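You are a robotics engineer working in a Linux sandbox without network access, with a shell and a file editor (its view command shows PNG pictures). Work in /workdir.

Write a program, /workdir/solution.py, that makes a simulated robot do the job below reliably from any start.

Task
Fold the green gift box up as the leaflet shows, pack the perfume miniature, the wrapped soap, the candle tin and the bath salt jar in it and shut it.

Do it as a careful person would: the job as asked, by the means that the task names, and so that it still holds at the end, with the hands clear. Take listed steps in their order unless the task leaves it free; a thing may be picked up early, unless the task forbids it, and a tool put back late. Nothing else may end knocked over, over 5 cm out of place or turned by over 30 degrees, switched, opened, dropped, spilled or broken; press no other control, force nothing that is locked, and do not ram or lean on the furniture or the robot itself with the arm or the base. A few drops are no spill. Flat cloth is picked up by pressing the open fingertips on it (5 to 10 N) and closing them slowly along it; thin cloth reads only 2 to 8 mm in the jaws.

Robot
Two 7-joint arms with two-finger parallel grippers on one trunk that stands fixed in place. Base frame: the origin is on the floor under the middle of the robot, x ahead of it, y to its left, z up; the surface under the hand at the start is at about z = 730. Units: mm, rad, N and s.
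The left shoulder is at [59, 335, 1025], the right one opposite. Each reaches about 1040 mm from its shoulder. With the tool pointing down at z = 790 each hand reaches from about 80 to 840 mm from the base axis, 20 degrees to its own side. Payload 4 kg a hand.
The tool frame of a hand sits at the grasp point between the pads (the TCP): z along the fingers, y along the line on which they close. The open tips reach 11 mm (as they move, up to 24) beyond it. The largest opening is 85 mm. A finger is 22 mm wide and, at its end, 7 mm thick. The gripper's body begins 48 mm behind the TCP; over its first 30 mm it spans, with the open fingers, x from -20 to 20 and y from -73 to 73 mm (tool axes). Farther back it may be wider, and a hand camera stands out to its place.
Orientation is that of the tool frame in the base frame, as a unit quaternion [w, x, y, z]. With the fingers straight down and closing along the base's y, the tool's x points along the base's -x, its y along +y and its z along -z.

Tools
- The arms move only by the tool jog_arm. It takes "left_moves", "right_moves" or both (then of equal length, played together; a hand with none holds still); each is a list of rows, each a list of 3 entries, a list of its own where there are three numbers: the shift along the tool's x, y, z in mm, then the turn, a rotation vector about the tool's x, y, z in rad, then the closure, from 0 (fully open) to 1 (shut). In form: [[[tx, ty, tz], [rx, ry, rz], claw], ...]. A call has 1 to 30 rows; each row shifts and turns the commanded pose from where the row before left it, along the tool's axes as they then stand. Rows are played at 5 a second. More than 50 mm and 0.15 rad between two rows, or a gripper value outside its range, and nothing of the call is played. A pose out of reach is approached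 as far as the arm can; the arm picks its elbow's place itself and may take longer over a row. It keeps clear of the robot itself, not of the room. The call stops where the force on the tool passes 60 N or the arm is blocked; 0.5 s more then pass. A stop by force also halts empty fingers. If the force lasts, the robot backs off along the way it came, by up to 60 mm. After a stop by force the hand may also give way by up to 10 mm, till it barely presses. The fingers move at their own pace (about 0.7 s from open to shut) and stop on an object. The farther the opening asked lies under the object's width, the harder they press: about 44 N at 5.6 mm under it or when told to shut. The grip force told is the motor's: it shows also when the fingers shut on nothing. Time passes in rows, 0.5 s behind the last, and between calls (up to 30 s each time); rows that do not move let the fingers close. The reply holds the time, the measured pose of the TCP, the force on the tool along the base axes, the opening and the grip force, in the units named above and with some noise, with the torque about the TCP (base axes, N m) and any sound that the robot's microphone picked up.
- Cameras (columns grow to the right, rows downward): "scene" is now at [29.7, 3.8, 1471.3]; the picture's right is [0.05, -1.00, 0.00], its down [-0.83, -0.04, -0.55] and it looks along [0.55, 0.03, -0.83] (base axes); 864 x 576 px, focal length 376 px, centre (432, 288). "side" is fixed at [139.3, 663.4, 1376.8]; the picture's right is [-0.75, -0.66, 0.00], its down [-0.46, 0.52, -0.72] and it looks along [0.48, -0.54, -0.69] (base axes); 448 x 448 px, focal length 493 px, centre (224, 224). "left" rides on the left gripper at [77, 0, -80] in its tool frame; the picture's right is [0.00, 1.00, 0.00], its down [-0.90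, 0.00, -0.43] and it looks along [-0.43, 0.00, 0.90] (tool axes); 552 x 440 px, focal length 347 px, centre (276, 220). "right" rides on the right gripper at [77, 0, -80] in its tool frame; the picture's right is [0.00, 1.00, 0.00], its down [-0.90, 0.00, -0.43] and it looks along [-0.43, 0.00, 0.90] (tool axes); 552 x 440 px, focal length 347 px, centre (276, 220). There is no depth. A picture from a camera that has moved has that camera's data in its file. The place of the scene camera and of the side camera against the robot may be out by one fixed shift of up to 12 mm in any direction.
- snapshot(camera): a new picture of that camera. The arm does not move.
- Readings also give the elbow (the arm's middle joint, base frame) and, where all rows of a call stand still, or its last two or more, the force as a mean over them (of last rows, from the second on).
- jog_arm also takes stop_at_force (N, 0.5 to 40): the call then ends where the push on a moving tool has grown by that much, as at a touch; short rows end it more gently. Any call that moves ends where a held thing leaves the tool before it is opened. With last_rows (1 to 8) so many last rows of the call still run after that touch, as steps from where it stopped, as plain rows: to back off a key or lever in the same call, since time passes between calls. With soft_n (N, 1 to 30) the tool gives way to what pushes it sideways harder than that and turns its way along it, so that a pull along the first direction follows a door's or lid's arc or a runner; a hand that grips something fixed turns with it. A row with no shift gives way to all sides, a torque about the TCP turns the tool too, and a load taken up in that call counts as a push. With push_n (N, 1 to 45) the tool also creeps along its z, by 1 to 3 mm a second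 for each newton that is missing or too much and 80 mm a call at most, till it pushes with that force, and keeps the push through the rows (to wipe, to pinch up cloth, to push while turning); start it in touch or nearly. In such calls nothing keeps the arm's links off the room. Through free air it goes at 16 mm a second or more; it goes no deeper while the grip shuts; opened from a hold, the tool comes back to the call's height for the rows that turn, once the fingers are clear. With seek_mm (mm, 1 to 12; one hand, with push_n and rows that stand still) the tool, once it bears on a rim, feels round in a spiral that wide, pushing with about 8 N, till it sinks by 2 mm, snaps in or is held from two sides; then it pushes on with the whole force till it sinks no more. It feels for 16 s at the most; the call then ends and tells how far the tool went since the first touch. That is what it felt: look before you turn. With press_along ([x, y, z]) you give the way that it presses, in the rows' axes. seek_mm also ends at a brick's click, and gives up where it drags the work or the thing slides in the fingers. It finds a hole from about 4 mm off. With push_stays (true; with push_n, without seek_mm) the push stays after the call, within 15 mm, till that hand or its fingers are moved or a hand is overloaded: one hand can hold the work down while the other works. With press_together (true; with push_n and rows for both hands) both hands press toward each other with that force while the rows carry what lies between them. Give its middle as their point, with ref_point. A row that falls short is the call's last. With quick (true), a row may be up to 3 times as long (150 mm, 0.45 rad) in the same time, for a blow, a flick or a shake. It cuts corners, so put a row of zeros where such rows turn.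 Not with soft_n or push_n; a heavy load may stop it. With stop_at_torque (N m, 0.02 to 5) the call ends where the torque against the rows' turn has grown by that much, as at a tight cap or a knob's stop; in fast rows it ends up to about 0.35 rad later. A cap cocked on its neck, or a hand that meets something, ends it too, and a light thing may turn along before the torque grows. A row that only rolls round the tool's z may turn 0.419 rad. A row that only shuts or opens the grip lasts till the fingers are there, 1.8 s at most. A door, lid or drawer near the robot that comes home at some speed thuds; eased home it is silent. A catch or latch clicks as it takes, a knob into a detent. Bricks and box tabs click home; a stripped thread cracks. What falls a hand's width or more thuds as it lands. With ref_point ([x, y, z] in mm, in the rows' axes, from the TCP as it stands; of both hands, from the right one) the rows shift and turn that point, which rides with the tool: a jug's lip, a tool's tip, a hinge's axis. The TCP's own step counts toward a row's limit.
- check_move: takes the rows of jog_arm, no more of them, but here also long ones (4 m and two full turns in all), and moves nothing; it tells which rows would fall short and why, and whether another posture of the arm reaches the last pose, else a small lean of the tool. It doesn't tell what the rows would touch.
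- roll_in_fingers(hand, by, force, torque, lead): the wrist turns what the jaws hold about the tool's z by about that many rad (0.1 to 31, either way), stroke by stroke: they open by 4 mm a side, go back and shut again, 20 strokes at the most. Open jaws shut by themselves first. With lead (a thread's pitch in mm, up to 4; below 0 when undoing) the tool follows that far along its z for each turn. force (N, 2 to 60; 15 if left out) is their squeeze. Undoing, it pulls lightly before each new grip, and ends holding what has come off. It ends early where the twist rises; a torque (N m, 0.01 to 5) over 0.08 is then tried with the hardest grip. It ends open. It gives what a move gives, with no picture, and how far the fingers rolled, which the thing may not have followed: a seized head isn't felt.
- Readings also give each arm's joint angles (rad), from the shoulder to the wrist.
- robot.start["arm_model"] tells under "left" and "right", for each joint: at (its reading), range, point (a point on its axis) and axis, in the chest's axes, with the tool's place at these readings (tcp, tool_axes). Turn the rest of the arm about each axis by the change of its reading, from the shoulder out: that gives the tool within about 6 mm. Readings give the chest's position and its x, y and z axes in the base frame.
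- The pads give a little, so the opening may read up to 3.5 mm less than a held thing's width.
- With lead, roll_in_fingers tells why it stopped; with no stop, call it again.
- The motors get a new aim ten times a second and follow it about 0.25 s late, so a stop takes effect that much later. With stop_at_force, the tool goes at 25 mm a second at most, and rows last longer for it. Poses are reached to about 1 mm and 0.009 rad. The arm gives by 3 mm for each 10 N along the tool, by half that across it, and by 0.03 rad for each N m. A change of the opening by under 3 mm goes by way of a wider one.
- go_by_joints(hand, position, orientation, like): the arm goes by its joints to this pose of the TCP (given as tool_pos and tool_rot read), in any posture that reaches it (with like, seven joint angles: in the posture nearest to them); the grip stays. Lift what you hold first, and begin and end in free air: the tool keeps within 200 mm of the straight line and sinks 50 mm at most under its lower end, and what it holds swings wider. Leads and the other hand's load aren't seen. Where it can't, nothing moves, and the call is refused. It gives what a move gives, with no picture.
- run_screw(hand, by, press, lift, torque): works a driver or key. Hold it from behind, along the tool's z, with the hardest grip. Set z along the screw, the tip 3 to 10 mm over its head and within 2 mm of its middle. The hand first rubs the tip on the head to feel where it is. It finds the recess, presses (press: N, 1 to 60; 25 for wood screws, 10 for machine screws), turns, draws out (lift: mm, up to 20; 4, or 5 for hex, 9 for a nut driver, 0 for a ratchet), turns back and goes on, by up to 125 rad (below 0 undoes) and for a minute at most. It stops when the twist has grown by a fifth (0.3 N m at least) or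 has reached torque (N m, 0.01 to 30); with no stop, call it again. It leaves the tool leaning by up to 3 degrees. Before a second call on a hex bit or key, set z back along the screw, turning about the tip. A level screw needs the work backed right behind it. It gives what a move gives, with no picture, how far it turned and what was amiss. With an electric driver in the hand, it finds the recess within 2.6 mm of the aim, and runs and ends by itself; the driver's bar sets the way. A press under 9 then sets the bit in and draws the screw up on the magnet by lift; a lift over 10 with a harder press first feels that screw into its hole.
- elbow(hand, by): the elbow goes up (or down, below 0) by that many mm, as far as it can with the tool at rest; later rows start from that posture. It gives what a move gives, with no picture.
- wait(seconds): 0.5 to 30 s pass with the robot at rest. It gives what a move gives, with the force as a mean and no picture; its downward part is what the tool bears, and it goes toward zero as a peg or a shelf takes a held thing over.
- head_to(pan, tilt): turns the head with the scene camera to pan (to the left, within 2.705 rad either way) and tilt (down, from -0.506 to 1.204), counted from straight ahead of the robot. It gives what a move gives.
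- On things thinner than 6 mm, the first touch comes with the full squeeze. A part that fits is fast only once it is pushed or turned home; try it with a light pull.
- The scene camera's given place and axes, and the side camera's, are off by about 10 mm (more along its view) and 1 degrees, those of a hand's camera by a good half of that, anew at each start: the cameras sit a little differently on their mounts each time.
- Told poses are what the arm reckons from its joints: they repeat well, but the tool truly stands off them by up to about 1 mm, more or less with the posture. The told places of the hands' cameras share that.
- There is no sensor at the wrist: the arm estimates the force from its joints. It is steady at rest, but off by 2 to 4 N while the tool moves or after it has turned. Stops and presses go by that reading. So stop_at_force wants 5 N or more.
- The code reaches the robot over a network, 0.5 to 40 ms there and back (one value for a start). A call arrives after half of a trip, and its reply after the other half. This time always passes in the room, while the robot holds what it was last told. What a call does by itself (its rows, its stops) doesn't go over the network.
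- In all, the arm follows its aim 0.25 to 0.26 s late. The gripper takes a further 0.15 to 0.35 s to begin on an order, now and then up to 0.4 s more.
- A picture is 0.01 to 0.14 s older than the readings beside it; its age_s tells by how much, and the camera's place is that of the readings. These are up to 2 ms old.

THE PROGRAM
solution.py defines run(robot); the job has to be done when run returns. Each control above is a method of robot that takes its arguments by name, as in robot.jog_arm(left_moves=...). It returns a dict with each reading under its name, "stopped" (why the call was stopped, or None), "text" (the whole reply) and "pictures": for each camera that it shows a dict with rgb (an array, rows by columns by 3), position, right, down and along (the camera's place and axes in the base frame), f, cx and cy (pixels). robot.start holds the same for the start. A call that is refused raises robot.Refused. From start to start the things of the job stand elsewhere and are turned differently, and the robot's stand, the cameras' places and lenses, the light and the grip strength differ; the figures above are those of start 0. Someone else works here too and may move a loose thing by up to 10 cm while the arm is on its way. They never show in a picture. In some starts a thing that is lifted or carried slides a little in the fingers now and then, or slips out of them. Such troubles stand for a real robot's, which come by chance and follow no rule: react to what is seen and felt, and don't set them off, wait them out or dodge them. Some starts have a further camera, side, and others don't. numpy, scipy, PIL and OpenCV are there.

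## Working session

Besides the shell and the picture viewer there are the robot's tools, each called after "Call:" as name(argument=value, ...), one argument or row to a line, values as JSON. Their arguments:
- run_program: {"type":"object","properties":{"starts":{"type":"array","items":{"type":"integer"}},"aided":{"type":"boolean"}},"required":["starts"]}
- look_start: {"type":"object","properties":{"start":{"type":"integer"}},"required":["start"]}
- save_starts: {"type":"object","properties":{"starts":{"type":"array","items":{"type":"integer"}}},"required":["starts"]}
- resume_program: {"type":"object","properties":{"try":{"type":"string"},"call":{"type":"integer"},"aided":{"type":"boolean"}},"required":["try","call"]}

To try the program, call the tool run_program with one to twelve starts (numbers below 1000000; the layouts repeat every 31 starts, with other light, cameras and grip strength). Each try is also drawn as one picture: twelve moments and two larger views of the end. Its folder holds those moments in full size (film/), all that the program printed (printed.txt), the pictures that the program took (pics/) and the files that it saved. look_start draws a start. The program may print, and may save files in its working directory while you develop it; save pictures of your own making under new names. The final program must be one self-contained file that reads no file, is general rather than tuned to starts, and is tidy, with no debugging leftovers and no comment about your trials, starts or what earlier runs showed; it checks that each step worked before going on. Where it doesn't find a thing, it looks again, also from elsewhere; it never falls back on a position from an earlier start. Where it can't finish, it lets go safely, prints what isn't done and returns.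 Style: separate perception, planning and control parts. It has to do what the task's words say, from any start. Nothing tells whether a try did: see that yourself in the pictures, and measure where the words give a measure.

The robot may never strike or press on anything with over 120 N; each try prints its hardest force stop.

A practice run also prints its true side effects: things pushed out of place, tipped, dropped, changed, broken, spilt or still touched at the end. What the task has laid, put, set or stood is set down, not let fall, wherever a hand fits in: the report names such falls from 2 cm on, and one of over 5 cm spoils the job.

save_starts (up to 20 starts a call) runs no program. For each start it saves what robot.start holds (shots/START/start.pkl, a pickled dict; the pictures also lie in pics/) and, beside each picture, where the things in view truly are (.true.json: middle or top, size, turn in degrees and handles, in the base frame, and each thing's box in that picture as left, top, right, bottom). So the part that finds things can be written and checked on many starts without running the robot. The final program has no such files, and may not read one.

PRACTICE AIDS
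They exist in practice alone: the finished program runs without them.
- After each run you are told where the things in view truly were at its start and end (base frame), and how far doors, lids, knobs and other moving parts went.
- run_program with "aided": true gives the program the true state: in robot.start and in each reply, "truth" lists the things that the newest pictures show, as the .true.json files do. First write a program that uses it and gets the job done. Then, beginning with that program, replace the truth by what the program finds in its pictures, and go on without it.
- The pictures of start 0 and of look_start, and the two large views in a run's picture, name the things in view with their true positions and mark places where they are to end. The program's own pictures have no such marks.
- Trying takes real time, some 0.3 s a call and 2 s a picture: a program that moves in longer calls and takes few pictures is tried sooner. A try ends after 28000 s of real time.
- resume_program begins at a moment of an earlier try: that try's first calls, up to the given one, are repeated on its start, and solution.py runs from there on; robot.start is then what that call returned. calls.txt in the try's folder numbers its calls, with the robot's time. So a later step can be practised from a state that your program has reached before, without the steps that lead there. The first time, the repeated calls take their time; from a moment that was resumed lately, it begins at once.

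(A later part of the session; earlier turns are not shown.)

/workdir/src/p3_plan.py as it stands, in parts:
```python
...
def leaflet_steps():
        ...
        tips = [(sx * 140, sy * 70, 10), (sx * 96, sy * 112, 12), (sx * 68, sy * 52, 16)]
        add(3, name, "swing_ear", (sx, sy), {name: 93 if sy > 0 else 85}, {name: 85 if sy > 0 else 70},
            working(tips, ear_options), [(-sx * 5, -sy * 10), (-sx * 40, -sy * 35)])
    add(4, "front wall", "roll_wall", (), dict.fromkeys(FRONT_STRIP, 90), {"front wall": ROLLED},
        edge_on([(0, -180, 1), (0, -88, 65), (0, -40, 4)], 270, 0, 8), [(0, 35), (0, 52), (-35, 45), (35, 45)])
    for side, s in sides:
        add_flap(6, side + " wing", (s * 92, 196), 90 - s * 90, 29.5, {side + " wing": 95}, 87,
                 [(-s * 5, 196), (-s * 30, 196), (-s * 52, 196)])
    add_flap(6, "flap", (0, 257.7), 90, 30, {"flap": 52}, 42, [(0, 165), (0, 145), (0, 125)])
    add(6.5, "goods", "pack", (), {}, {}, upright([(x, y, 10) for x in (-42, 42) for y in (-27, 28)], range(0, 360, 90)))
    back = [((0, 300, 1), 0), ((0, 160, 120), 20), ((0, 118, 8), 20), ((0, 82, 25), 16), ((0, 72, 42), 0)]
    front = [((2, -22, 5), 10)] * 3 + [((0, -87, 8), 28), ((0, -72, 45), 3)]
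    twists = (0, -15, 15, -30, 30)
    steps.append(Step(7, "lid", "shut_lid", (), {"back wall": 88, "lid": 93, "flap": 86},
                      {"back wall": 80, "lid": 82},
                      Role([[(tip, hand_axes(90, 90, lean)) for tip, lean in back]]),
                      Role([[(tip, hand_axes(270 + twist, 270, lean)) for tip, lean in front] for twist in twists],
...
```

```bash
cd /workdir && cat src/p5_job.py; cat dev/wrap.py
```

```text
# ======================================================================================
# The job
# ======================================================================================

HOVER = 105.0
CARRY = 48.0        # height of a carried good's foot over the table
TRIES = 4


class Job:
    """Goes through the leaflet's steps, and checks each before the next."""

    def __init__(self, robot):
        self.robot, self.arms, self.room, self.box = robot, Arms(robot), Room(), Box()
        self.cameras = {name: Camera(name) for name in ("scene",) + HANDS}
        self.head = tuple(robot.start["head pan, tilt"])
        self.steps = leaflet_steps()
        self.step, self.tries = None, Counter()
        self.places = {}    # where each good was last seen
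        self.packed = set() # the goods that were then in their places in the box
        self.held = None    # a hand and the good that it has closed on

    # ---- looking

    def view(self, name):
        return View(self.cameras[name], self.robot.snapshot(camera=name)["pictures"][name], self.arms.balls())

    def look(self, names=("scene",) + HANDS, moved=()):
        """Update the box from new pictures; returns how far it was from where it was expected."""
        before = to_base(self.box.pose, Room.BORNE)
        if not self.box.track([self.view(name) for name in names], moved):
            raise Trouble("the box is not where it was expected")
        return np.linalg.norm(to_base(self.box.pose, Room.BORNE) - before, axis=1).max()

    def inspect(self, panel, moved):
        """Look at a panel from two sides, with the hand that gets there more easily."""
        target = BLANK.edges(self.box.pose, self.box.angles)[BLANK.owned_by([panel])].mean(0)
        distance = max(240, self.hover_height() + 130)
        poses = {hand: [viewpoint(self.room, hand, target, distance, turns) for turns in ([-90, -60, -30], [30, 60, 90])]
                 for hand in HANDS}
        hand = min(HANDS, key=lambda hand: sum(self.room.strain(hand, *pose) for pose in poses[hand]))
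        views = []
        for pose in poses[hand]:
            self.travel({hand: pose})
            views += [self.view(hand), self.view("scene")]
        if not self.box.track(views, moved):
            raise Trouble("the box is not where it was expected")

    def seek(self, what, finder, least):
        """(view, pose) of a thing in the scene camera; the head turns if the thing isn't in sight."""
        for number, (pan, tilt) in enumerate([(0, 0), (0.5, 0), (-0.5, 0), (0, -0.3)]):
            if number:
                self.arms.call("head_to", pan=self.head[0] + pan, tilt=self.head[1] + tilt)
            view = self.view("scene")
            score, pose = finder(view)
            if score > least:
                break
        if number:
            self.arms.call("head_to", pan=self.head[0], tilt=self.head[1])
        if score <= least:
            raise Trouble(f"the {what} cannot be found")
        return view, pose

    def find_box(self):
        """Look for the box all over the table."""
        scene, pose = self.seek("box", lambda view: search_box(view, self.box.angles), 0.3)
        self.box.pose = fit_box([scene], pose, self.box.angles, spans=(15, 8, 4))[0]
        return scene

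    def survey(self):
        """Find the blank, learn the cameras' errors from it, and map what stands round it."""
        self.arms.unwind()
        self.map_room(self.find_box())
        views = [view for hand in HANDS for view in self.calibrate(hand)]
        self.travel({})
        scene = self.view("scene")
        outlines = fit_box(views + [scene], self.box.pose, {}, cameras=[scene.camera], spans=(40, 25, 15, 8, 4, 3, 2))[2]
        if not all(fits([outline]) for outline in outlines):
            raise Trouble("the pictures of the blank do not agree")
        self.map_room(scene)

    def calibrate(self, hand):
        """Learn how a hand's camera sits, from three views of the blank."""
        views = []
        for swing in (-110, 0, 110):
            self.travel({hand: viewpoint(self.room, hand, to_base(self.box.pose, (0, 50, 0)), 330, [swing, swing * 0.8])})
            views.append(self.view(hand))
        self.box.pose = fit_box(views, self.box.pose, {}, cameras=[self.cameras[hand]], spans=(30, 20, 12, 8, 4, 2, 1.5))[0]
        return views

    def map_room(self, scene):
        room = Room()
        room.note_table(to_base(self.box.pose, Room.BORNE))
        room.add("board", Block(self.seek("board", find_board, 0.3)[1], BOARD[:2] + (36,)))
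        room.add("leaflet", Block(self.seek("leaflet", find_leaflet, 0.3)[1], LEAFLET, LEAFLET_SLOPE))
        room.note_table(find_table(scene, room.table, BLANK.edges(self.box.pose, {})))
        self.room = room

    # ---- moving

    def hover_height(self):
        return max(HOVER, self.box.height() + 30)

    def above(self, tip, axes):
        """The pose in the base frame that hovers over a pose in the box frame."""
        return to_base(self.box.pose, (*tip[:2], self.hover_height())), frame(self.box.pose)[1] @ axes

    def travel(self, ends):
        """Take the hands to poses over the table; a hand without one parks."""
        self.arms.play_free(transit(self.room, self.arms.aims, {**PARKED, **ends}))

    def approach(self, keys):
        """Hover over the first key poses, and make sure that the box is still there."""
        self.travel({hand: self.above(*poses[0]) for hand, poses in keys.items()})
        if self.look(("scene", *keys)) > 20:
            raise Trouble("the box has been moved")

    def take_stance(self, stance, force, brace=(0, 0, 0)):
        """Bring both hands down and hold the card with one; returns the working and the holding finger."""
        self.approach(stance.keys)
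        worker, holder = (Finger(self.arms, hand, self.box) for hand in (stance.worker, other(stance.worker)))
        firsts = {finger: stance.keys[finger.hand][0] for finger in (worker, holder)}
        self.arms.play_free({finger.hand: [finger.aim((*tip[:2], max(tip[2], 18)), axes=axes)]
                             for finger, (tip, axes) in firsts.items()}, 25)
        hold_down(holder, (*firsts[holder][0][:2], CARD), force, brace)
        seen_from_above = self.box.pose
        shift = self.look()
        if shift > 12:
            raise Trouble("the box has been moved")
        if shift < 6:
            self.box.pose = seen_from_above
        return worker, holder

    def slide_box(self, hand, grip, poses):
        """Pinch a standing side and slide the box through the poses."""
        self.approach({hand: [grip]})
        finger, (tip, axes) = Finger(self.arms, hand, self.box), grip
        self.arms.grip(hand, 24)
        self.arms.play_free({hand: [finger.aim(tip, axes=axes)]}, 15)
        self.arms.grip(hand, 0)
        try:
            self.arms.play({hand: [(to_base(pose, tip), frame(pose)[1] @ axes) for pose in poses]}, 20)
        finally:
            now, now_axes = self.arms.pose(hand)
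            yaw = bearing(now_axes[:, 0]) - bearing(axes[:, 0])
            self.box.pose = vec(*(now - frame((0, 0, yaw))[1] @ tip)[:2], yaw)
            self.arms.grip(hand, 24)
        self.arms.rise(HOVER)
        self.arms.grip(hand, 0)
        self.look(("scene", hand))

    # ---- the steps

    def raise_flap(self, step, stance):
        out, length = step.where
        hinge = (stance.keys[stance.worker][0][0] - out * (length + 22)) * [1, 1, 0]
        worker, _ = self.take_stance(stance, 34, out * 5)
        standing = self.box.angles.get(step.name, 0)
        if standing < 22:
            force = 18 if step.name == "flap" else 16
            lift_edge(worker, find_edge(worker, hinge + out * length, out, force), out, length, force, 7)
        angle, force, seconds = (100, 6, 1) if step.name == "flap" else (157, 14, 2.5)
        again = self.tries[step.name] * (standing > step.goal[step.name] - 15)
        crease(worker, hinge, out, length, angle + min(4 * again, 9), force, seconds * (1 + again))

    def swing_ear(self, step, stance):
        worker, _ = self.take_stance(stance, 22)
        angle, force, seconds = (160, 5, 4) if step.where[1] > 0 else (155, 3, 1.5)
        swing_ear(worker, *step.where, angle, force, seconds * (1 + self.tries[step.name]))
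        square_side(worker, *step.where)

    def roll_wall(self, step, stance):
        out, folds = vec(0, -1, 0), [self.box.angles.get(name, 0) for name in FRONT_STRIP]
        worker, holder = self.take_stance(stance, 30, out * 3)
        if folds[0] <= ROLLED:
            self.arms.clicks = 0
        if sum(folds) < 25:
            tip = find_edge(worker, out * 158, out, 10)
            loosen_edge(worker, tip, out, 10)
            lift_edge(worker, tip, out, 81.5, 9, 1)
            folds = 60, 0, 0
        roll_wall(worker, *folds)
        holder.move(holder.tip(), vec(0, 10, -36), pace=5)
        push_tabs(worker)

    def shut_lid(self, step, stance):
        worker, holder = self.take_stance(stance, 32)
        back, front = LidHand(worker, 1), LidHand(holder, -1)
        crease_lid(back)
        holder.move(holder.tip() + UP, pace=8)
        holder.move(holder.tip() + UP * 55)
        crease_back_wall(back, front)
        pin_lid(back)
        tuck_lid(back, front)

    def pack(self, step, stance):
        for good in GOODS:
            if good not in self.places:
                self.search_good(good, stance.worker)
            if good not in self.packed:
                self.pack_good(good, stance.worker)
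        seen = self.survey_goods(stance.worker, self.box.pose, [-30, 0, 30])
        for good in GOODS:
            if good not in seen:
                self.search_good(good, stance.worker)

    # ---- the goods

    def level_at(self, place):
        """Height of what a good stands on at a place."""
        point = vec(*place[:2], TABLE_Z + 1)
        if self.room.blocks["board"].gap(point) < 0:
            return TABLE_Z + BOARD[2]
        panel = BLANK.panel_at(to_local(self.box.pose, point[None]))[0]
        return TABLE_Z + CARD * (panel >= 0 and abs(self.box.angles.get(BLANK.NAMES[panel], 0)) < 10)

    def spot(self, view, good, middle, half):
        """Note where a view shows a good near a place; tells whether it does."""
        score, place = find_good(view, good, middle, half, self.level_at(middle), 2.0)
        score, place = find_good(view, good, place, 8, self.level_at(place))
        if score < 0.35:
            return False
        self.places[good] = place
        self.packed.discard(good)
        if np.abs(to_local(self.box.pose, (*place[:2], 0))[:2] - good.slot).max() < 10:
            self.packed.add(good)
        return True

    def survey_goods(self, hand, middle, turns):
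        """Look down on a place, and note the goods there; returns those that are seen."""
        self.arms.openings[hand] = FULL_OPENING
        self.travel({hand: viewpoint(self.room, hand, vec(*middle[:2], TABLE_Z), 300, turns)})
        view = self.view(hand)
        self.arms.openings[hand] = 0.0
        return [good for good in GOODS if self.spot(view, good, middle, 190)]

    def search_good(self, good, hand):
        self.packed.discard(good)
        middles = [self.places.pop(good)] if good in self.places else []
        board, box = self.room.blocks["board"].pose, self.box.pose
        for turns, middle in itertools.product(([-30, 0, 30], [-110, -80, 80, 110]), middles + [board, box, (board + box) / 2]):
            if good in self.survey_goods(hand, middle, turns):
                return
        raise Trouble(f"the {good.name} cannot be found")

    def pick(self, good, hand):
        """Take a good in the hand that suits; returns that hand and its axes at the slot."""
        arms = self.arms
        for _ in range(3):
            neighbours = walls(self.box.pose) + [Block(place, another.outline) for another, place in self.places.items()
                                                 if another is not good]
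            planned = self.places[good]
            hand, (tip, axes), arms.openings[hand], put = plan_grasp(
                self.room, good, planned, self.level_at(planned), self.box.pose, neighbours)
            self.travel({hand: (tip + UP * 70, axes)})
            if not self.spot(self.view(hand), good, planned, 25):
                self.search_good(good, hand)
            elif np.linalg.norm((self.places[good] - planned)[:2]) < 10 and abs(wrap(self.places[good][2] - planned[2], 180)) < 15:
                break
        else:
            raise Trouble(f"the {good.name} is not seen the same twice")
        place = self.places[good]
        tip, axes = vec(*place[:2], tip[2]), turn(UP, wrap(place[2] - planned[2], 180)) @ axes
        arms.play_free({hand: [(tip + UP * 32, axes), (tip + UP * 14, axes)]}, 12)
        arms.play_free({hand: [(tip, axes)]}, 6)
        self.held = hand, good
        arms.grip(hand, 0)
        if abs(arms.width(hand) - good.size[0] + 1.5) > 5:
            raise Trouble(f"the {good.name} is not in the fingers")
        return hand, put

    def pack_good(self, good, hand):
        hand, put = self.pick(good, hand)
        arms, finger = self.arms, Finger(self.arms, hand, self.box)
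        tip, axes = arms.aims[hand]
        lifted, over_slot = (vec(*tip[:2], TABLE_Z + CARRY + GRASP_HEIGHT), axes), (*good.slot, CARRY + GRASP_HEIGHT)
        poses, count = glide(self.room, hand, lifted, finger.aim(over_slot, axes=put))
        arms.play({hand: [lifted]}, 12)
        arms.play_free({hand: list(zip(*poses(count)))}, 30)
        self.look(("scene", hand))
        arms.play_free({hand: [finger.aim(over_slot, axes=put)]}, 20)
        finger.move((*good.slot, 24), pace=8)
        if arms.lag(hand)[2] < -5:
            raise Trouble(f"the {good.name} met something over its place")
        finger.move((*good.slot, CARD + GRASP_HEIGHT), -UP * 2, pace=5)
        finger.move(finger.tip())
        arms.grip(hand, good.size[0] + 10)
        self.held, self.places[good] = None, to_base(self.box.pose, (*good.slot, 0))
        arms.rise(HOVER)
        if not self.spot(self.view(hand), good, self.places[good], 25):
            self.search_good(good, hand)
        arms.openings[hand] = 0.0
        if good not in self.packed:
            raise Trouble(f"the {good.name} is not in its place")

    # ---- the order of things

    def fault(self, step):
        """What is still amiss about a step, if anything."""
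        for panel, least in step.goal.items():
            if self.box.angles.get(panel, 0) < least:
                return f"the {panel} stands at {self.box.angles.get(panel, 0):.0f} degrees"
        if step.motion == "roll_wall" and self.arms.clicks < TABS:
            return "the tabs have not clicked home"
        if step.motion == "pack" and len(self.packed) < len(GOODS):
            return "not all the goods are in their places"
        return None

    def todo(self):
        return [step for step in self.steps if self.fault(step)]

    def choose(self):
        """The next step and the stance for it, after sliding the box to a better place if need be."""
        def easiest():
            return min(((step, step.stance(self.room, self.box.pose)) for step in due(self.todo())),
                       key=lambda choice: choice[1].cost)
        step, stance = easiest()
        if stance.cost > 1.4:
            gain, *route = slide_route(self.room, self.box.pose, self.box.angles, self.todo())
            if gain > 0.7:
                self.slide_box(*route)
                step, stance = easiest()
        return step, stance

    def take_stock(self):
        """See how the box stands after a step; look closer, or all over the table, where that isn't clear."""
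        moved, goal = (self.step.leaves, self.step.goal) if self.step else ({}, {})
        found = self.box.track([self.view(name) for name in self.cameras], moved)
        doubtful = [panel for panel, least in goal.items() if panel in self.box.unseen or self.box.angles.get(panel, 0) < least]
        if not found:
            self.travel({})
            self.find_box()
        if doubtful or not found:
            self.inspect((doubtful + ["floor"])[0], moved)

    def advance(self):
        self.step = None
        self.step, stance = self.choose()
        self.step.misses[stance.worker][stance.way] += 1
        getattr(self, self.step.motion)(self.step, stance)
        self.box.angles.update(self.step.leaves)
        self.arms.rise(self.hover_height())
        self.take_stock()
        if self.fault(self.step):
            raise Trouble(self.fault(self.step))

    def let_go(self):
        """Set down what is held, take off any push and lift both hands clear."""
        arms = self.arms
        if self.held:
            (hand, good), self.held = self.held, None
            self.places[good] = vec(*arms.pose(hand)[0][:2], self.places[good][2])
            if arms.width(hand) > 15:
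                set_down(arms, hand)
        with suppress(Trouble):
            arms.rise(HOVER + 110 * (self.step is self.steps[-1]))
        arms.wait(0.5)
        arms.aims = {hand: arms.pose(hand) for hand in HANDS}
        if min(tip[2] for tip, _ in arms.aims.values()) < TABLE_Z + 70:
            raise Trouble("the hands cannot be lifted")
        arms.openings = dict.fromkeys(HANDS, 0.0)
        if arms.is_cramped:
            arms.unwind()

    def run(self):
        surveyed, settled = False, True
        while not settled or self.todo():
            try:
                if not settled:
                    self.let_go()
                if not surveyed:
                    self.survey()
                elif not settled:
                    self.take_stock()
                else:
                    self.advance()
                surveyed = settled = True
            except Trouble as trouble:
                name, settled = self.step.name if self.step else None, False
                self.tries[name] += 1
                if self.tries[name] >= TRIES * (2 if name == "goods" else 1):
                    print(f"Giving up, since {trouble}. Not done:", ", ".join(step.name for step in self.todo()))
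                    break
        with suppress(Trouble):
            if not settled:
                self.let_go()
            self.travel({})


def run(robot):
    Job(robot).run()

# ---------------- dev wrapper
import builtins, pickle, time, traceback, base64, zlib, functools
np.set_printoptions(suppress=True, precision=1, linewidth=220)
_log = open('log.txt', 'w')
def say(*a): builtins.print(*a, file=_log, flush=True)
TN = {'left lid wing': 'left wing', 'right lid wing': 'right wing', 'lid flap': 'flap'}
SH = {'left side':'Ls','right side':'Rs','left front ear':'Lfe','right front ear':'Rfe','left back ear':'Lbe','right back ear':'Rbe','front wall':'FW','wall top':'WT','inner wall':'IW','back wall':'BW','lid':'Lid','left wing':'Lw','right wing':'Rw','flap':'Fl'}
class Spy:
    def __init__(s, r):
        s.r = r; s.start = r.start; s.Refused = r.Refused; s.n = 0; s.T = {}; s.shots = 0; s.clock = r.start.get('clock', 0); s.note(r.start)
    def note(s, rep):
        s.clock = rep.get('clock', s.clock)
        for t in rep.get('truth') or []:
            n = t['name'].replace('green gift box ', ''); s.T[TN.get(n, n)] = t
    def __getattr__(s, k):
        f = getattr(s.r, k)
        def g(**kw):
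            s.n += 1; rep = f(**kw); s.note(rep)
            if k == 'snapshot': s.shots += 1
            else:
                odd = [l for l in rep['text'].split('\n') if ': [' not in l and 'grip_' not in l and 'clock' not in l and 'joints allow' not in l and 'stops so far' not in l and l.strip() not in ('stopped: no', 'stopped: None', '')]
                if odd: say('    #%d' % s.n, ' / '.join(odd)[:200])
            return rep
        return g
    def angles(s): return {n: s.T[n]['now'] for n in SH if n in s.T}
    def pose(s):
        b = s.T.get('green gift box'); return b and vec(*b['centre'][:2], b['yaw'])
def angs(a, only=None): return ' '.join('%s%.0f' % (SH[n], v) for n, v in a.items() if (abs(v) > 1.5 if only is None else n in only))
J = None; LOOKS = []; CK = {}
def state(tag, f=None):
    s = '  %-10s t%.0f ' % (tag, J.robot.clock) + angs(J.robot.angles(), getattr(J, 'focus', None))
    b = J.robot.T.get('green gift box')
    if b and b['tilt']: s += ' tilt%d' % b['tilt']
    for h in ([f.hand] if f else HANDS):
        t = to_local(J.box.pose, J.arms.pose(h)[0])
        if t[2] < 150:
            F = np.linalg.solve(J.arms.give(h), J.arms.lag(h)) @ frame(J.box.pose)[1]
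            s += ' |%s %.1f,%.1f,%.1f F%.0f,%.0f,%.0f' % (h[0], *t, *F) + (' w%.1f' % J.arms.width(h) if J.arms.width(h) > .5 else '')
    say(s)
def traced(name):
    f = globals()[name]
    def g(*a, **k):
        try: return f(*a, **k)
        finally: state(name)
    globals()[name] = g
for _n in TRACE: traced(_n)
_wait = Arms.wait
def wait(s, seconds):
    _wait(s, seconds)
    if 'wait' in OPT: state('wait')
Arms.wait = wait
_view = Job.view
def view(s, name):
    v = _view(s, name); v.shot = s.robot.shots; return v
Job.view = view
_track = Box.track
def track(s, views, moved=(), *a, **k):
    before = (s.pose.copy(), dict(s.angles)); t0 = time.process_time(); ok = _track(s, views, moved, *a, **k); R = J.robot; tp, ta = R.pose(), R.angles()
    LOOKS.append(dict(views=[(v.camera.name, v.shot, v.balls, v.camera.mount.copy(), v.camera.gains) for v in views], before=before, moved=list(moved), pose=tp, angles=ta, est=(s.pose.copy(), dict(s.angles)), step=getattr(J, 'stepname', ''), things={g.name: R.T.get(g.name) for g in GOODS}))
    pickle.dump(LOOKS, open('looks.pkl', 'wb'))
    if tp is not None:
        e = s.pose - tp; e[2] = wrap(e[2])
        if moved or not ok or np.abs(e).max() > 3.5 or 'looks' in OPT:
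            say('  look%d' % (len(LOOKS) - 1), ''.join(v.camera.name[0] for v in views), '' if ok else 'LOST', 'err', e, ' '.join('%s%.0f/%.0f' % (SH[n], s.angles.get(n, 0), ta.get(n, np.nan)) for n in SH if n in moved or abs(s.angles.get(n, 0) - ta.get(n, 0)) > 8 and n in ta), '%.1fs' % (time.process_time() - t0))
        if 'truepose' in OPT and (not ok or np.abs(e).max() > 3): s.pose = tp; ok = True
        if 'trueangles' in OPT: s.angles.update({n: v for n, v in ta.items() if abs(v) > 3 or n in s.angles})
    elif moved or not ok:
        say('  look%d' % (len(LOOKS) - 1), '' if ok else 'LOST', s.pose, angs(s.angles, moved))
    return ok
Box.track = track
def logged(name, text):
    f = getattr(Job, name)
    def g(s, *a, **k):
        t = text(s, *a)
        if t: say(t)
        return f(s, *a, **k)
    setattr(Job, name, g)
def steptext(s, step, stance):
    s.focus = set(step.leaves) if step.name not in ('lid',) else {'back wall', 'lid', 'flap', 'left wing', 'right wing'}; s.stepname = step.name
    def d(h):
        c, l = split_axes(stance.keys[h][0][1]); return '%s %s cam%.0f lean%.0f@%.0f' % (h[0], stance.keys[h][0][0][:2].astype(int).tolist(), c, np.degrees(np.linalg.norm(l)), bearing(l) - 90)
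    return '#%d t%.0f %s cost %.1f box %s: ' % (s.robot.n, s.robot.clock, step.name.upper(), stance.cost, s.box.pose.astype(int).tolist()) + '; '.join(map(d, stance.keys))
for _n in ('raise_flap', 'swing_ear', 'roll_wall', 'shut_lid', 'pack'): logged(_n, steptext)
logged('slide_box', lambda s, h, g, p: '#%d t%.0f SLIDE %s %s -> %s' % (s.robot.n, s.robot.clock, h, p[0].astype(int).tolist(), p[-1].astype(int).tolist()))
logged('pack_good', lambda s, g, *a: ' #%d t%.0f %s' % (s.robot.n, s.robot.clock, g.name))
logged('inspect', lambda s, p, *a: ' #%d inspect %s' % (s.robot.n, p))
logged('find_box', lambda s: s.box.pose is not None and ' #%d find_box' % s.robot.n)
SCORES = []
def scored(name):
    f = globals()[name]
    def g(*a, **k):
        r = f(*a, **k); SCORES.append('%s %.2f' % (name[name.index('_') + 1:], r[0])); return r
    globals()[name] = g
for _n in ('search_box', 'find_board', 'find_leaflet'): scored(_n)
_survey = Job.survey
def survey(s):
    try: _survey(s)
    finally:
        T = s.robot.T; err = lambda n, key, per: [np.append(s.room.blocks[n].pose[:2] - t['centre'][:2], wrap(s.room.blocks[n].pose[2] - t['yaw'], per)).round().astype(int).tolist() for k, t in T.items() if key in k and n in s.room.blocks][:1]
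        say('survey', ' '.join(SCORES), err('board', 'board', 180), err('leaflet', 'leaflet', 360))
Job.survey = survey
def print(*a): say('PRINT', *a); builtins.print(*a)
_spot = Job.spot
def spot(s, view, good, *a, **k):
    ok = _spot(s, view, good, *a, **k); t = s.robot.T.get(good.name)
    if not ok and 'goods' in OPT: say('   not seen', good.name)
    elif not ok: pass
    elif t:
        c = to_base((*t['centre'][:2], t['yaw']), (0, -9.5 if good is GOODS[0] else 0, 0)); p = s.places[good]; e = p[:2] - c[:2]; a = wrap(p[2] - t['yaw'], 1 if good.is_round else 180)
        if np.abs(e).max() > 2.5 or abs(a) > 4 or t['tilt']: say('   seen', good.name, e, round(a), 'tilt', t['tilt'])
    return ok
Job.spot = spot
_T = Trouble.__init__
def _tinit(s, *a):
    say('  !! #%d t%.0f' % (J.robot.n, J.robot.clock), *a); Exception.__init__(s, *a)
    if J.box.pose is not None: state('trouble')
Trouble.__init__ = _tinit
_advance = Job.advance
def advance(s, *a, **k):
    s.arms.wait(0.5)
    d = dict(clicks=s.arms.clicks, aims=s.arms.aims, openings=s.arms.openings, model=s.arms.model, pose=s.box.pose, angles=s.box.angles, todo=[x.name for x in s.todo()], tries=s.tries, places={g.name: p for g, p in s.places.items()}, packed=[g.name for g in s.packed],
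             cams={n: (c.mount, c.gains) for n, c in s.cameras.items()}, blocks={n: (b.pose, b.size, b.slope) for n, b in s.room.blocks.items()}, table=s.room.table)
    CK[s.robot.n] = pickle.dumps(d); pickle.dump(CK, open('ck.pkl', 'wb')); say('@%d' % s.robot.n) if 'ck' in OPT else 0
    if s.todo()[0].name in STOP: raise SystemExit
    return _advance(s, *a, **k)
Job.advance = advance
_init = Job.__init__
def init(s, robot):
    global J
    J = s
    if RESUME:
        RESUME_AT, d = min(((at, pickle.loads(zlib.decompress(base64.b64decode(r)))) for at, r in RESUME), key=lambda c: sum(np.linalg.norm(c[1]['aims'][h][0] + UP * TIP - robot.start[h + '_tool_pos']) for h in HANDS)); robot.start = dict(robot.start, arm_model=d['model'])
    _init(s, robot)
    if RESUME:
        s.arms.aims, s.arms.openings, s.box.pose, s.box.angles, s.tries = d['aims'], d['openings'], d['pose'], d['angles'], d['tries']
        s.tries = Counter(s.tries); s.arms.clicks = d.get('clicks', 0); s.packed = {g for g in GOODS if g.name in d.get('packed', ())}; s.places = {g: d['places'][g.name] for g in GOODS if g.name in d['places']}
        for n, (m, g) in d['cams'].items(): s.cameras[n].mount, s.cameras[n].gains = m, g
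        s.room.blocks = {n: Block(*b) for n, b in d['blocks'].items()}; s.room.table = d['table']; s.survey = lambda: None; robot.n = RESUME_AT
Job.__init__ = init
_run = run
def run(robot):
    t0 = time.time(); R = Spy(robot)
    try: _run(R)
    except (SystemExit, Trouble): pass
    except Exception: say(traceback.format_exc())
    say('END #%d t%.0f real %.0f cpu %.0f' % (R.n, R.clock, time.time() - t0, time.process_time()), angs(R.angles()), 'todo', [x.name for x in J.todo()][:3])
```

```bash
cd /workdir && cat runs/074_start1/log.txt | cut -c1-250 | tail -50; for s in 11 3 13 16; do echo == $s; grep -A8 -E 'FLAP cost' runs/074_start$s/log.txt | cut -c1-220 | head -30; done
```

```text
#162 t226 FRONT WALL cost 0.7 box [487, 191, 46]: r [0, -180] cam-90 lean14@-180; l [0, 35] cam90 lean27@45
    #189 heard: click, click
  look20 slr  err [0.2 0.3 0.2] FW90/89 WT90/88 IW90/91 0.3s
@199
#199 t276 LEFT WING cost 0.7 box [488, 192, 47]: r [-143, 196] cam-0 lean0@-90; l [52, 196] cam0 lean27@0
  look23 slr  err [ 0.9 -0.3  0.1] Lw96/95 0.3s
@225
#225 t308 RIGHT WING cost 1.0 box [489, 192, 47]: l [143, 196] cam-0 lean14@-90; r [-30, 196] cam135 lean14@-180
  look26 slr  err [0.9 0.2 0.2] Rw95/95 0.3s
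@250
#250 t341 SLIDE left [488, 192, 47] -> [448, 72, -22]
#262 t367 FLAP cost 0.5 box [449, 71, -22]: l [0, 309] cam90 lean0@-90; r [0, 125] cam-45 lean14@-90
  look31 slr  err [ 2.  -1.1  0.2] Fl3/1 2.2s
 #286 inspect flap
  look32 lsls  err [ 1.  -1.7  0.2] Fl1/1 0.4s
  !! #292 t409 the flap stands at 1 degrees
  trouble    t409 Fl1 |l 17.4,292.9,113.8 F0,0,0
  look33 slr  err [ 1.1 -1.2  0.1] Fl3/1 0.2s
 #297 inspect flap
  look34 lsls  err [ 0.9 -1.5  0.2] Fl1/1 0.4s
@304
#304 t422 FLAP cost 0.8 box [449, 66, -21]: l [0, 309] cam60 lean0@-90; r [0, 125] cam-45 lean14@-90
  look37 slr  err [ 1.2 -0.3  0.5] Fl3/1 1.6s
 #329 inspect flap
  look38 lsls  err [ 0.7 -0.8  0.5] Fl1/1 0.3s
  !! #335 t461 the flap stands at 1 degrees
  trouble    t461 Fl1 |l 17.2,291.8,114.3 F0,0,0
  look39 slr  err [ 0.8 -0.5  0.5] Fl2/1 0.2s
 #340 inspect flap
  look40 lsls  err [ 0.6 -0.9  0.5] Fl0/1 0.4s
@347
#347 t474 FLAP cost 0.8 box [450, 62, -20]: l [0, 309] cam120 lean0@-90; r [0, 125] cam-45 lean14@-90
  look42 slr  err [ 3.8 -1.3  1.3]  0.2s
  look43 slr  err [ 1.3 -0.1  0.6] Fl3/1 0.3s
 #372 inspect flap
  look44 lsls  err [ 0.3 -0.9  0.4] Fl1/1 0.3s
  !! #378 t514 the flap stands at 1 degrees
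  trouble    t514 Fl1 |l 17.3,292.8,114.9 F0,0,0
  look45 slr  err [ 0.4 -0.4  0.4] Fl3/1 0.2s
 #383 inspect flap
  look46 lsls  err [ 0.6 -0.8  0.4] Fl0/1 0.3s
@390
#390 t526 FLAP cost 0.9 box [451, 59, -19]: l [30, 309] cam90 lean0@-90; r [0, 125] cam-45 lean14@-90
  look49 slr  err [ 1.7 -0.8  0.4] Fl4/1 2.1s
 #414 inspect flap
  look50 lsls  err [ 0.6 -1.4  0.2] Fl1/1 0.3s
  !! #420 t567 the flap stands at 1 degrees
  trouble    t567 Fl1 |l 17.1,292.0,116.0 F0,0,0
PRINT Giving up, since the flap stands at 1 degrees. Not done: flap, goods, lid
END #423 t572 real 928 cpu 47 Ls92 Rs91 Lfe90 Rfe90 Lbe94 Rbe94 FW89 WT88 IW91 Lw95 Rw95 todo ['flap', 'goods', 'lid']
== 11
#275 t406 FLAP cost 0.4 box [330, 119, -87]: l [0, 309] cam90 lean0@-90; r [0, 125] cam-135 lean14@-90
  look31 slr  err [-0.2 -1.8  0.6] Fl2/1 2.2s
 #300 inspect flap
  look32 lsls  err [-0.6 -1.9  0.6] Fl1/1 0.3s
  !! #306 t452 the flap stands at 1 degrees
  trouble    t452 Fl1 |l -2.6,298.3,113.9 F0,0,0
  look33 slr  err [-0.4 -1.8  0.6] Fl2/1 0.3s
 #311 inspect flap
  look34 lsls  err [-0.6 -1.9  0.6] Fl0/1 0.4s
--
#318 t465 FLAP cost 0.7 box [325, 118, -86]: l [0, 309] cam120 lean0@-90; r [0, 125] cam-135 lean14@-90
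  look37 slr  err [-0.  -0.9 -0.1] Fl2/-0 0.2s
 #343 inspect flap
  look38 lsls  err [-0.5 -1.2 -0.1] Fl-0/-0 0.3s
  !! #349 t504 the flap stands at -0 degrees
  trouble    t504 Fl-0 |l -2.0,298.4,113.4 F0,0,0
  look39 slr  err [-0.2 -1.1 -0. ] Fl1/-0 0.3s
 #354 inspect flap
  look40 lsls  err [-0.4 -1.1 -0.1] Fl0/-0 0.3s
--
#361 t516 FLAP cost 0.7 box [320, 117, -86]: l [0, 309] cam60 lean0@-90; r [0, 125] cam-135 lean14@-90
  look43 slr  err [ 0.1 -1.5  0. ] Fl49/48 0.2s
@387
#387 t546 GOODS cost 0.0 box [317, 117, -85]: r [-42, -27] cam90 lean0@-90
 #389 t552 perfume miniature
 #405 t573 wrapped soap
 #421 t596 candle tin
 #437 t618 bath salt jar
@460
== 3
#225 t328 FLAP cost 0.5 box [425, 59, -58]: l [0, 309] cam90 lean0@-90; r [0, 125] cam-135 lean14@-90
  look25 slr  err [ 0.1 -0.5  0.1] Fl3/1 2.2s
 #249 inspect flap
  look26 lsls  err [-0.8 -0.6  0. ] Fl1/1 0.3s
  !! #255 t369 the flap stands at 1 degrees
  trouble    t369 Fl1 |l -17.9,291.3,115.1 F0,0,0
  look27 slr  err [-0.9 -0.7  0.1] Fl1/1 0.3s
 #260 inspect flap
  look28 lsls  err [-0.9 -0.4  0. ] Fl0/1 0.3s
--
#292 t417 FLAP cost 0.8 box [420, 57, -57]: l [0, 309] cam60 lean0@-90; r [0, 145] cam-135 lean27@-135
  look34 slr  err [ 0.3 -0.9 -0. ] Fl54/52 0.3s
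@319
#319 t453 LEFT WING cost 0.9 box [421, 57, -57]: l [-143, 196] cam180 lean0@-90; r [30, 196] cam0 lean27@-45
  look37 slr  err [-0.2 -0.4  0.1] Lw94/94 0.2s
@345
#345 t492 GOODS cost 0.0 box [421, 54, -56]: r [-42, -27] cam0 lean0@-90
 #347 t497 perfume miniature
 #363 t518 wrapped soap
== 13
#277 t392 FLAP cost 1.0 box [608, 4, 21]: l [30, 309] cam90 lean0@-90; r [0, 125] cam-90 lean14@-135
  look33 slr  err [ 1.  -0.4  0.7] Fl2/0 0.2s
 #302 inspect flap
  look34 lsls  err [ 0.6 -1.5  0.4] Fl0/0 0.4s
  !! #308 t436 the flap stands at 0 degrees
  trouble    t436 Fl0 |l 25.2,272.1,113.2 F0,0,0
  look35 slr  err [ 0.4 -1.3  0.4] Fl-2/0 0.3s
 #313 inspect flap
  look36 lsls  err [ 0.7 -1.3  0.4] Fl-0/0 0.3s
--
#320 t449 FLAP cost 1.2 box [606, -1, 20]: l [30, 309] cam90 lean14@-0; r [0, 165] cam-90 lean14@-135
  look39 slr  err [ 0.8 -1.5  0.4] Fl53/53 0.3s
@345
#345 t478 GOODS cost 0.5 box [606, -2, 20]: r [-42, -27] cam0 lean0@-90
 #347 t484 perfume miniature
 #363 t509 wrapped soap
 #379 t534 candle tin
 #395 t554 bath salt jar
@418
== 16
#295 t420 FLAP cost 0.5 box [425, 67, -51]: l [0, 309] cam90 lean0@-90; r [0, 125] cam-135 lean14@-90
  look33 slr  err [ 0.2  0.4 -0.5] Fl2/0 2.1s
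 #319 inspect flap
  look34 lsls  err [-0.3 -0.2 -0.5] Fl1/0 0.4s
  !! #325 t464 the flap stands at 1 degrees
  trouble    t464 Fl0 |l -4.2,298.0,114.7 F0,0,0
  look35 slr  err [-0.3 -0.2 -0.4] Fl0/0 0.3s
 #330 inspect flap
  look36 lsls  err [-0.3 -0.  -0.5] Fl-1/0 0.3s
--
#337 t478 FLAP cost 0.8 box [424, 63, -50]: l [0, 309] cam60 lean0@-90; r [0, 145] cam-135 lean27@-135
  look39 slr  err [ 0.2  0.  -0.3] Fl51/51 0.2s
@363
#363 t510 GOODS cost 0.0 box [424, 63, -50]: r [-42, -27] cam0 lean0@-90
 #365 t516 perfume miniature
 #381 t538 wrapped soap
 #397 t560 candle tin
 #413 t582 bath salt jar
@436
```

```bash
cd /workdir && for r in runs/07[0-4]_*; do grep -H -A4 -E ' FLAP cost' $r/log.txt | grep -E 'FLAP|look' | cut -c1-200; done | head -70
```

```text
runs/074_start1/log.txt:#262 t367 FLAP cost 0.5 box [449, 71, -22]: l [0, 309] cam90 lean0@-90; r [0, 125] cam-45 lean14@-90
runs/074_start1/log.txt-  look31 slr  err [ 2.  -1.1  0.2] Fl3/1 2.2s
runs/074_start1/log.txt-  look32 lsls  err [ 1.  -1.7  0.2] Fl1/1 0.4s
runs/074_start1/log.txt:#304 t422 FLAP cost 0.8 box [449, 66, -21]: l [0, 309] cam60 lean0@-90; r [0, 125] cam-45 lean14@-90
runs/074_start1/log.txt-  look37 slr  err [ 1.2 -0.3  0.5] Fl3/1 1.6s
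runs/074_start1/log.txt-  look38 lsls  err [ 0.7 -0.8  0.5] Fl1/1 0.3s
runs/074_start1/log.txt:#347 t474 FLAP cost 0.8 box [450, 62, -20]: l [0, 309] cam120 lean0@-90; r [0, 125] cam-45 lean14@-90
runs/074_start1/log.txt-  look42 slr  err [ 3.8 -1.3  1.3]  0.2s
runs/074_start1/log.txt-  look43 slr  err [ 1.3 -0.1  0.6] Fl3/1 0.3s
runs/074_start1/log.txt-  look44 lsls  err [ 0.3 -0.9  0.4] Fl1/1 0.3s
runs/074_start1/log.txt:#390 t526 FLAP cost 0.9 box [451, 59, -19]: l [30, 309] cam90 lean0@-90; r [0, 125] cam-45 lean14@-90
runs/074_start1/log.txt-  look49 slr  err [ 1.7 -0.8  0.4] Fl4/1 2.1s
runs/074_start1/log.txt-  look50 lsls  err [ 0.6 -1.4  0.2] Fl1/1 0.3s
runs/074_start10/log.txt:#249 t364 FLAP cost 0.3 box [331, 145, -94]: l [0, 309] cam90 lean0@-90; r [0, 145] cam-135 lean27@-90
runs/074_start10/log.txt-  look28 slr  err [-0.  -1.4  0.5] Fl49/49 0.3s
runs/074_start10/log.txt-  look31 slr  err [ 0.3 -0.5  0.4] Rw96/96 0.3s
runs/074_start11/log.txt:#275 t406 FLAP cost 0.4 box [330, 119, -87]: l [0, 309] cam90 lean0@-90; r [0, 125] cam-135 lean14@-90
runs/074_start11/log.txt-  look31 slr  err [-0.2 -1.8  0.6] Fl2/1 2.2s
runs/074_start11/log.txt-  look32 lsls  err [-0.6 -1.9  0.6] Fl1/1 0.3s
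runs/074_start11/log.txt:#318 t465 FLAP cost 0.7 box [325, 118, -86]: l [0, 309] cam120 lean0@-90; r [0, 125] cam-135 lean14@-90
runs/074_start11/log.txt-  look37 slr  err [-0.  -0.9 -0.1] Fl2/-0 0.2s
runs/074_start11/log.txt-  look38 lsls  err [-0.5 -1.2 -0.1] Fl-0/-0 0.3s
runs/074_start11/log.txt:#361 t516 FLAP cost 0.7 box [320, 117, -86]: l [0, 309] cam60 lean0@-90; r [0, 125] cam-135 lean14@-90
runs/074_start11/log.txt-  look43 slr  err [ 0.1 -1.5  0. ] Fl49/48 0.2s
runs/074_start12/log.txt:#223 t323 FLAP cost 0.8 box [553, 41, -7]: l [0, 309] cam90 lean0@-90; r [0, 145] cam-45 lean27@-90
runs/074_start12/log.txt-  look25 slr  err [-1.1 -0.9 -0.1] Fl52/51 0.3s
runs/074_start12/log.txt-  look28 slr  err [ 0.1 -0.3 -0.5] Lw97/97 0.3s
runs/074_start13/log.txt:#277 t392 FLAP cost 1.0 box [608, 4, 21]: l [30, 309] cam90 lean0@-90; r [0, 125] cam-90 lean14@-135
runs/074_start13/log.txt-  look33 slr  err [ 1.  -0.4  0.7] Fl2/0 0.2s
runs/074_start13/log.txt-  look34 lsls  err [ 0.6 -1.5  0.4] Fl0/0 0.4s
runs/074_start13/log.txt:#320 t449 FLAP cost 1.2 box [606, -1, 20]: l [30, 309] cam90 lean14@-0; r [0, 165] cam-90 lean14@-135
runs/074_start13/log.txt-  look39 slr  err [ 0.8 -1.5  0.4] Fl53/53 0.3s
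runs/074_start14/log.txt:#216 t298 FLAP cost 0.5 box [577, -10, 9]: l [0, 309] cam90 lean0@-90; r [0, 145] cam-45 lean27@-90
runs/074_start14/log.txt-  look25 slr  err [ 0.5 -1.3 -0.4] Fl49/51 0.2s
runs/074_start14/log.txt-  look28 slr  err [-0.3 -0.2 -0.3] Rw96/98 0.3s
runs/074_start16/log.txt:#295 t420 FLAP cost 0.5 box [425, 67, -51]: l [0, 309] cam90 lean0@-90; r [0, 125] cam-135 lean14@-90
runs/074_start16/log.txt-  look33 slr  err [ 0.2  0.4 -0.5] Fl2/0 2.1s
runs/074_start16/log.txt-  look34 lsls  err [-0.3 -0.2 -0.5] Fl1/0 0.4s
runs/074_start16/log.txt:#337 t478 FLAP cost 0.8 box [424, 63, -50]: l [0, 309] cam60 lean0@-90; r [0, 145] cam-135 lean27@-135
runs/074_start16/log.txt-  look39 slr  err [ 0.2  0.  -0.3] Fl51/51 0.2s
runs/074_start21/log.txt:#214 t308 FLAP cost 0.4 box [581, 55, -187]: r [0, 309] cam90 lean0@-90; l [0, 145] cam-135 lean27@-90
runs/074_start21/log.txt-  look25 slr  err [-1.1  0.1  0.1] Fl53/52 0.3s
runs/074_start21/log.txt-  look28 slr  err [ 0.4 -0.3  0.1] Rw94/95 0.3s
runs/074_start3/log.txt:#225 t328 FLAP cost 0.5 box [425, 59, -58]: l [0, 309] cam90 lean0@-90; r [0, 125] cam-135 lean14@-90
runs/074_start3/log.txt-  look25 slr  err [ 0.1 -0.5  0.1] Fl3/1 2.2s
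runs/074_start3/log.txt-  look26 lsls  err [-0.8 -0.6  0. ] Fl1/1 0.3s
runs/074_start3/log.txt:#292 t417 FLAP cost 0.8 box [420, 57, -57]: l [0, 309] cam60 lean0@-90; r [0, 145] cam-135 lean27@-135
runs/074_start3/log.txt-  look34 slr  err [ 0.3 -0.9 -0. ] Fl54/52 0.3s
runs/074_start3/log.txt-  look37 slr  err [-0.2 -0.4  0.1] Lw94/94 0.2s
runs/074_start7/log.txt:#216 t305 FLAP cost 0.5 box [649, -95, 17]: l [0, 309] cam90 lean0@-90; r [0, 145] cam-45 lean27@-90
runs/074_start7/log.txt-  look25 slr  err [-1.1 -0.3 -0.1] Fl52/52 0.3s
runs/074_start7/log.txt-  look28 slr  err [ 0.2  0.  -0.2] Lw92/93 0.3s
```

```bash
cd /workdir && sed -i 's/\[(0, 165), (0, 145), (0, 125)\]/[(0, 165), (0, 145)]/' src/p3_plan.py && sed -i 's/self.packed = set() # the goods/self.packed = set()     # the goods/' src/p5_job.py && grep -n -A40 'GOODS cost' runs/074_start21/log.txt | cut -c1-220; cat dev/t4.py; cat dev/t12.py; ls runs/074_start21
```

```text
35:#292 t403 GOODS cost 0.7 box [580, 57, -187]: r [-42, -27] cam180 lean0@-90
36- #294 t408 perfume miniature
37- #310 t431 wrapped soap
38- #326 t454 candle tin
39-  !! #327 t460 the left hand did not arrive
40-  trouble    t460  |l 182.8,438.1,74.0 F3,-0,8 w65.7
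41-@334
42:#334 t464 GOODS cost 0.7 box [580, 57, -187]: r [-42, -27] cam-90 lean0@-90
43- #334 t464 candle tin
44-    #335 stopped in row 2 (left hand): the arm was blocked (hand on the other arm); the commanded pose is now the measured one
45-  !! #335 t466 stopped in row 2 (left hand): the arm was blocked (hand on the other arm); the commanded pose is now the measured one
46-  trouble    t466  |l 185.0,434.3,71.2 F0,0,0 w65.7
47-@341
48:#341 t469 GOODS cost 0.9 box [580, 57, -187]: r [-42, -27] cam90 lean0@-90
49- #341 t469 candle tin
50-    #342 stopped in row 2 (left hand): the arm was blocked (hand on the other arm); the commanded pose is now the measured one
51-  !! #342 t471 stopped in row 2 (left hand): the arm was blocked (hand on the other arm); the commanded pose is now the measured one
52-  trouble    t471  |l 185.3,435.2,70.8 F0,0,0 w65.7
53-    #343 stopped in row 2 (left hand): the arm was blocked (hand on the other arm); the commanded pose is now the measured one
54-  !! #343 t472 stopped in row 2 (left hand): the arm was blocked (hand on the other arm); the commanded pose is now the measured one
55-  trouble    t472  |l 189.9,429.6,76.5 F0,0,0 w65.7
56-@348
57:#348 t475 GOODS cost 0.9 box [580, 57, -187]: r [-42, -27] cam0 lean0@-90
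58- #348 t475 candle tin
59-  !! #349 t476 the left hand did not arrive
60-  trouble    t476  |l 185.3,433.5,73.8 F1,2,7 w65.7
61-@356
62:#356 t480 GOODS cost 1.1 box [580, 57, -187]: r [-42, -27] cam180 lean0@-90
63- #356 t480 candle tin
64-    #357 stopped in row 2 (left hand): the arm was blocked (hand on the other arm); the commanded pose is now the measured one
65-  !! #357 t482 stopped in row 2 (left hand): the arm was blocked (hand on the other arm); the commanded pose is now the measured one
66-  trouble    t482  |l 187.8,436.5,71.4 F0,0,0 w65.7
67-@363
68:#363 t486 GOODS cost 1.1 box [580, 56, -187]: r [-42, -27] cam-90 lean0@-90
69- #363 t486 candle tin
70-    #364 stopped in row 2 (left hand): the arm was blocked (hand on the other arm); the commanded pose is now the measured one
71-  !! #364 t488 stopped in row 2 (left hand): the arm was blocked (hand on the other arm); the commanded pose is now the measured one
72-  trouble    t488  |l 186.8,436.2,70.6 F0,0,0 w65.7
73-    #365 stopped in row 2 (left hand): the arm was blocked (hand on the other arm); the commanded pose is now the measured one
74-  !! #365 t489 stopped in row 2 (left hand): the arm was blocked (hand on the other arm); the commanded pose is now the measured one
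75-  trouble    t489  |l 191.3,430.6,76.5 F0,0,0 w65.7
76-@370
77:#370 t492 GOODS cost 1.2 box [580, 57, -187]: r [-42, -27] cam90 lean0@-90
78- #370 t492 candle tin
79-  !! #371 t493 the left hand did not arrive
80-  trouble    t493  |l 186.2,434.1,74.1 F0,2,7 w65.7
81-@378
82:#378 t497 GOODS cost 1.3 box [580, 57, -187]: r [-42, -27] cam0 lean0@-90
83- #378 t497 candle tin
84-    #379 stopped in row 2 (left hand): the arm was blocked (hand on the other arm); the commanded pose is now the measured one
85-  !! #379 t499 stopped in row 2 (left hand): the arm was blocked (hand on the other arm); the commanded pose is now the measured one
86-  trouble    t499  |l 188.0,436.8,71.7 F0,0,0 w65.7
87-PRINT Giving up, since stopped in row 2 (left hand): the arm was blocked (hand on the other arm); the commanded pose is now the measured one. Not done: goods, lid
88-    #382 stopped in row 3 (right hand): the force on the tool passed its limit at 60 N (the readings are from after the stop); the commanded pose is now the measured one
89-  !! #382 t502 stopped in row 3 (right hand): the force on the tool passed its limit at 60 N (the readings are from after the stop); the commanded pose is now the measured one
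90-  trouble    t502  |l 195.5,405.5,107.3 F0,0,0
91-END #382 t502 real 804 cpu 39 Ls91 Rs91 Lfe90 Rfe90 Lbe95 Rbe96 FW89 WT89 IW90 Lw98 Rw95 Fl52 todo ['goods', 'lid']
exec(open('/workdir/dev/pt.py').read())
R=json.load(open('/workdir/dev/rooms.json')); t=time.time(); S=leaflet_steps()
ims=[]
for s in (map(int,sys.argv[1:]) if len(sys.argv)>1 else range(31)):
    T=R[str(s)]; room=Room(); pose=np.array(T['box'],float); t=time.time()
    room.add('board',Block(np.array(T['board']),(170,200,36))); room.add('leaflet',Block(np.array(T['leaflet']),LEAFLET,LEAFLET_SLOPE)); room.note_table(np.array(T['table']))
    todo=list(S); ang={}; line='%2d %s'%(s,pose.astype(int).tolist()); P=[(pose,{})]
    while todo:
        pick=lambda:min(((x.stance(room,pose),x) for x in due(todo)),key=lambda z:z[0].cost)
        st,x=pick()
        if st.cost>1.4 and ang:
            gain,hand,grip,way=slide_route(room,pose,ang,todo)
            if gain>0.7: pose=way[-1]; line+=' >%s%s'%(hand[0],pose.astype(int).tolist()); st,x=pick(); P.append((pose,dict(ang)))
        line+=' %s%.1f'%(st.worker[0],st.cost)+('(%s)'%x.name if st.cost>2 else ''); todo.remove(x); ang.update(x.leaves)
    print(line.replace(', ',','),'%.0fs'%(time.time()-t),flush=True)
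    im=np.full((225,250,3),255,np.uint8); px=lambda p:np.stack([(650-p[...,1])/5,(1200-p[...,0])/5],-1).astype(np.int32)
    for b in room.blocks.values(): cv2.fillPoly(im,[px(b.corners()[[0,1,3,2]])],(150,120,90))
    cv2.polylines(im,[px(room.table[ConvexHull(room.table[:,:2]).vertices])],True,(200,200,200))
    for (p,a),col in zip(P,[(255,0,0),(0,170,0),(0,0,255),(0,0,0),(255,0,255),(0,200,200)]):
        for q in px(BLANK.edges(p,a)[BLANK.is_cut]): cv2.circle(im,tuple(q),0,col)
    cv2.putText(im,str(s),(2,14),0,.5,(0,0,0)); ims.append(im)
sheet(ims,7)
import glob,pickle
exec('\n\n'.join(open(f).read() for f in sorted(glob.glob('/workdir/src/p*.py'))))
np.set_printoptions(suppress=True,precision=1,linewidth=200)
d=pickle.loads(pickle.load(open('runs/067_start21/ck.pkl','rb'))[385])
room=Room(); room.blocks={n:Block(*b) for n,b in d['blocks'].items()}; room.table=d['table']
for name,p in d['places'].items():
  for h in HANDS:
    out=[]
    for c in range(0,360,60):
        tip=vec(*p[:2],741); ax=hand_axes(c); r=posture(h,forearm_at(h,tip,ax),ax)
        out.append('%.1f'%room.strain(h,tip,ax,ignore='board'))
    print(name,p,h,np.array(r),out)
calls.txt
ck.pkl
film
film.png
log.txt
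looks.pkl
pics
printed.txt
solution.py
```

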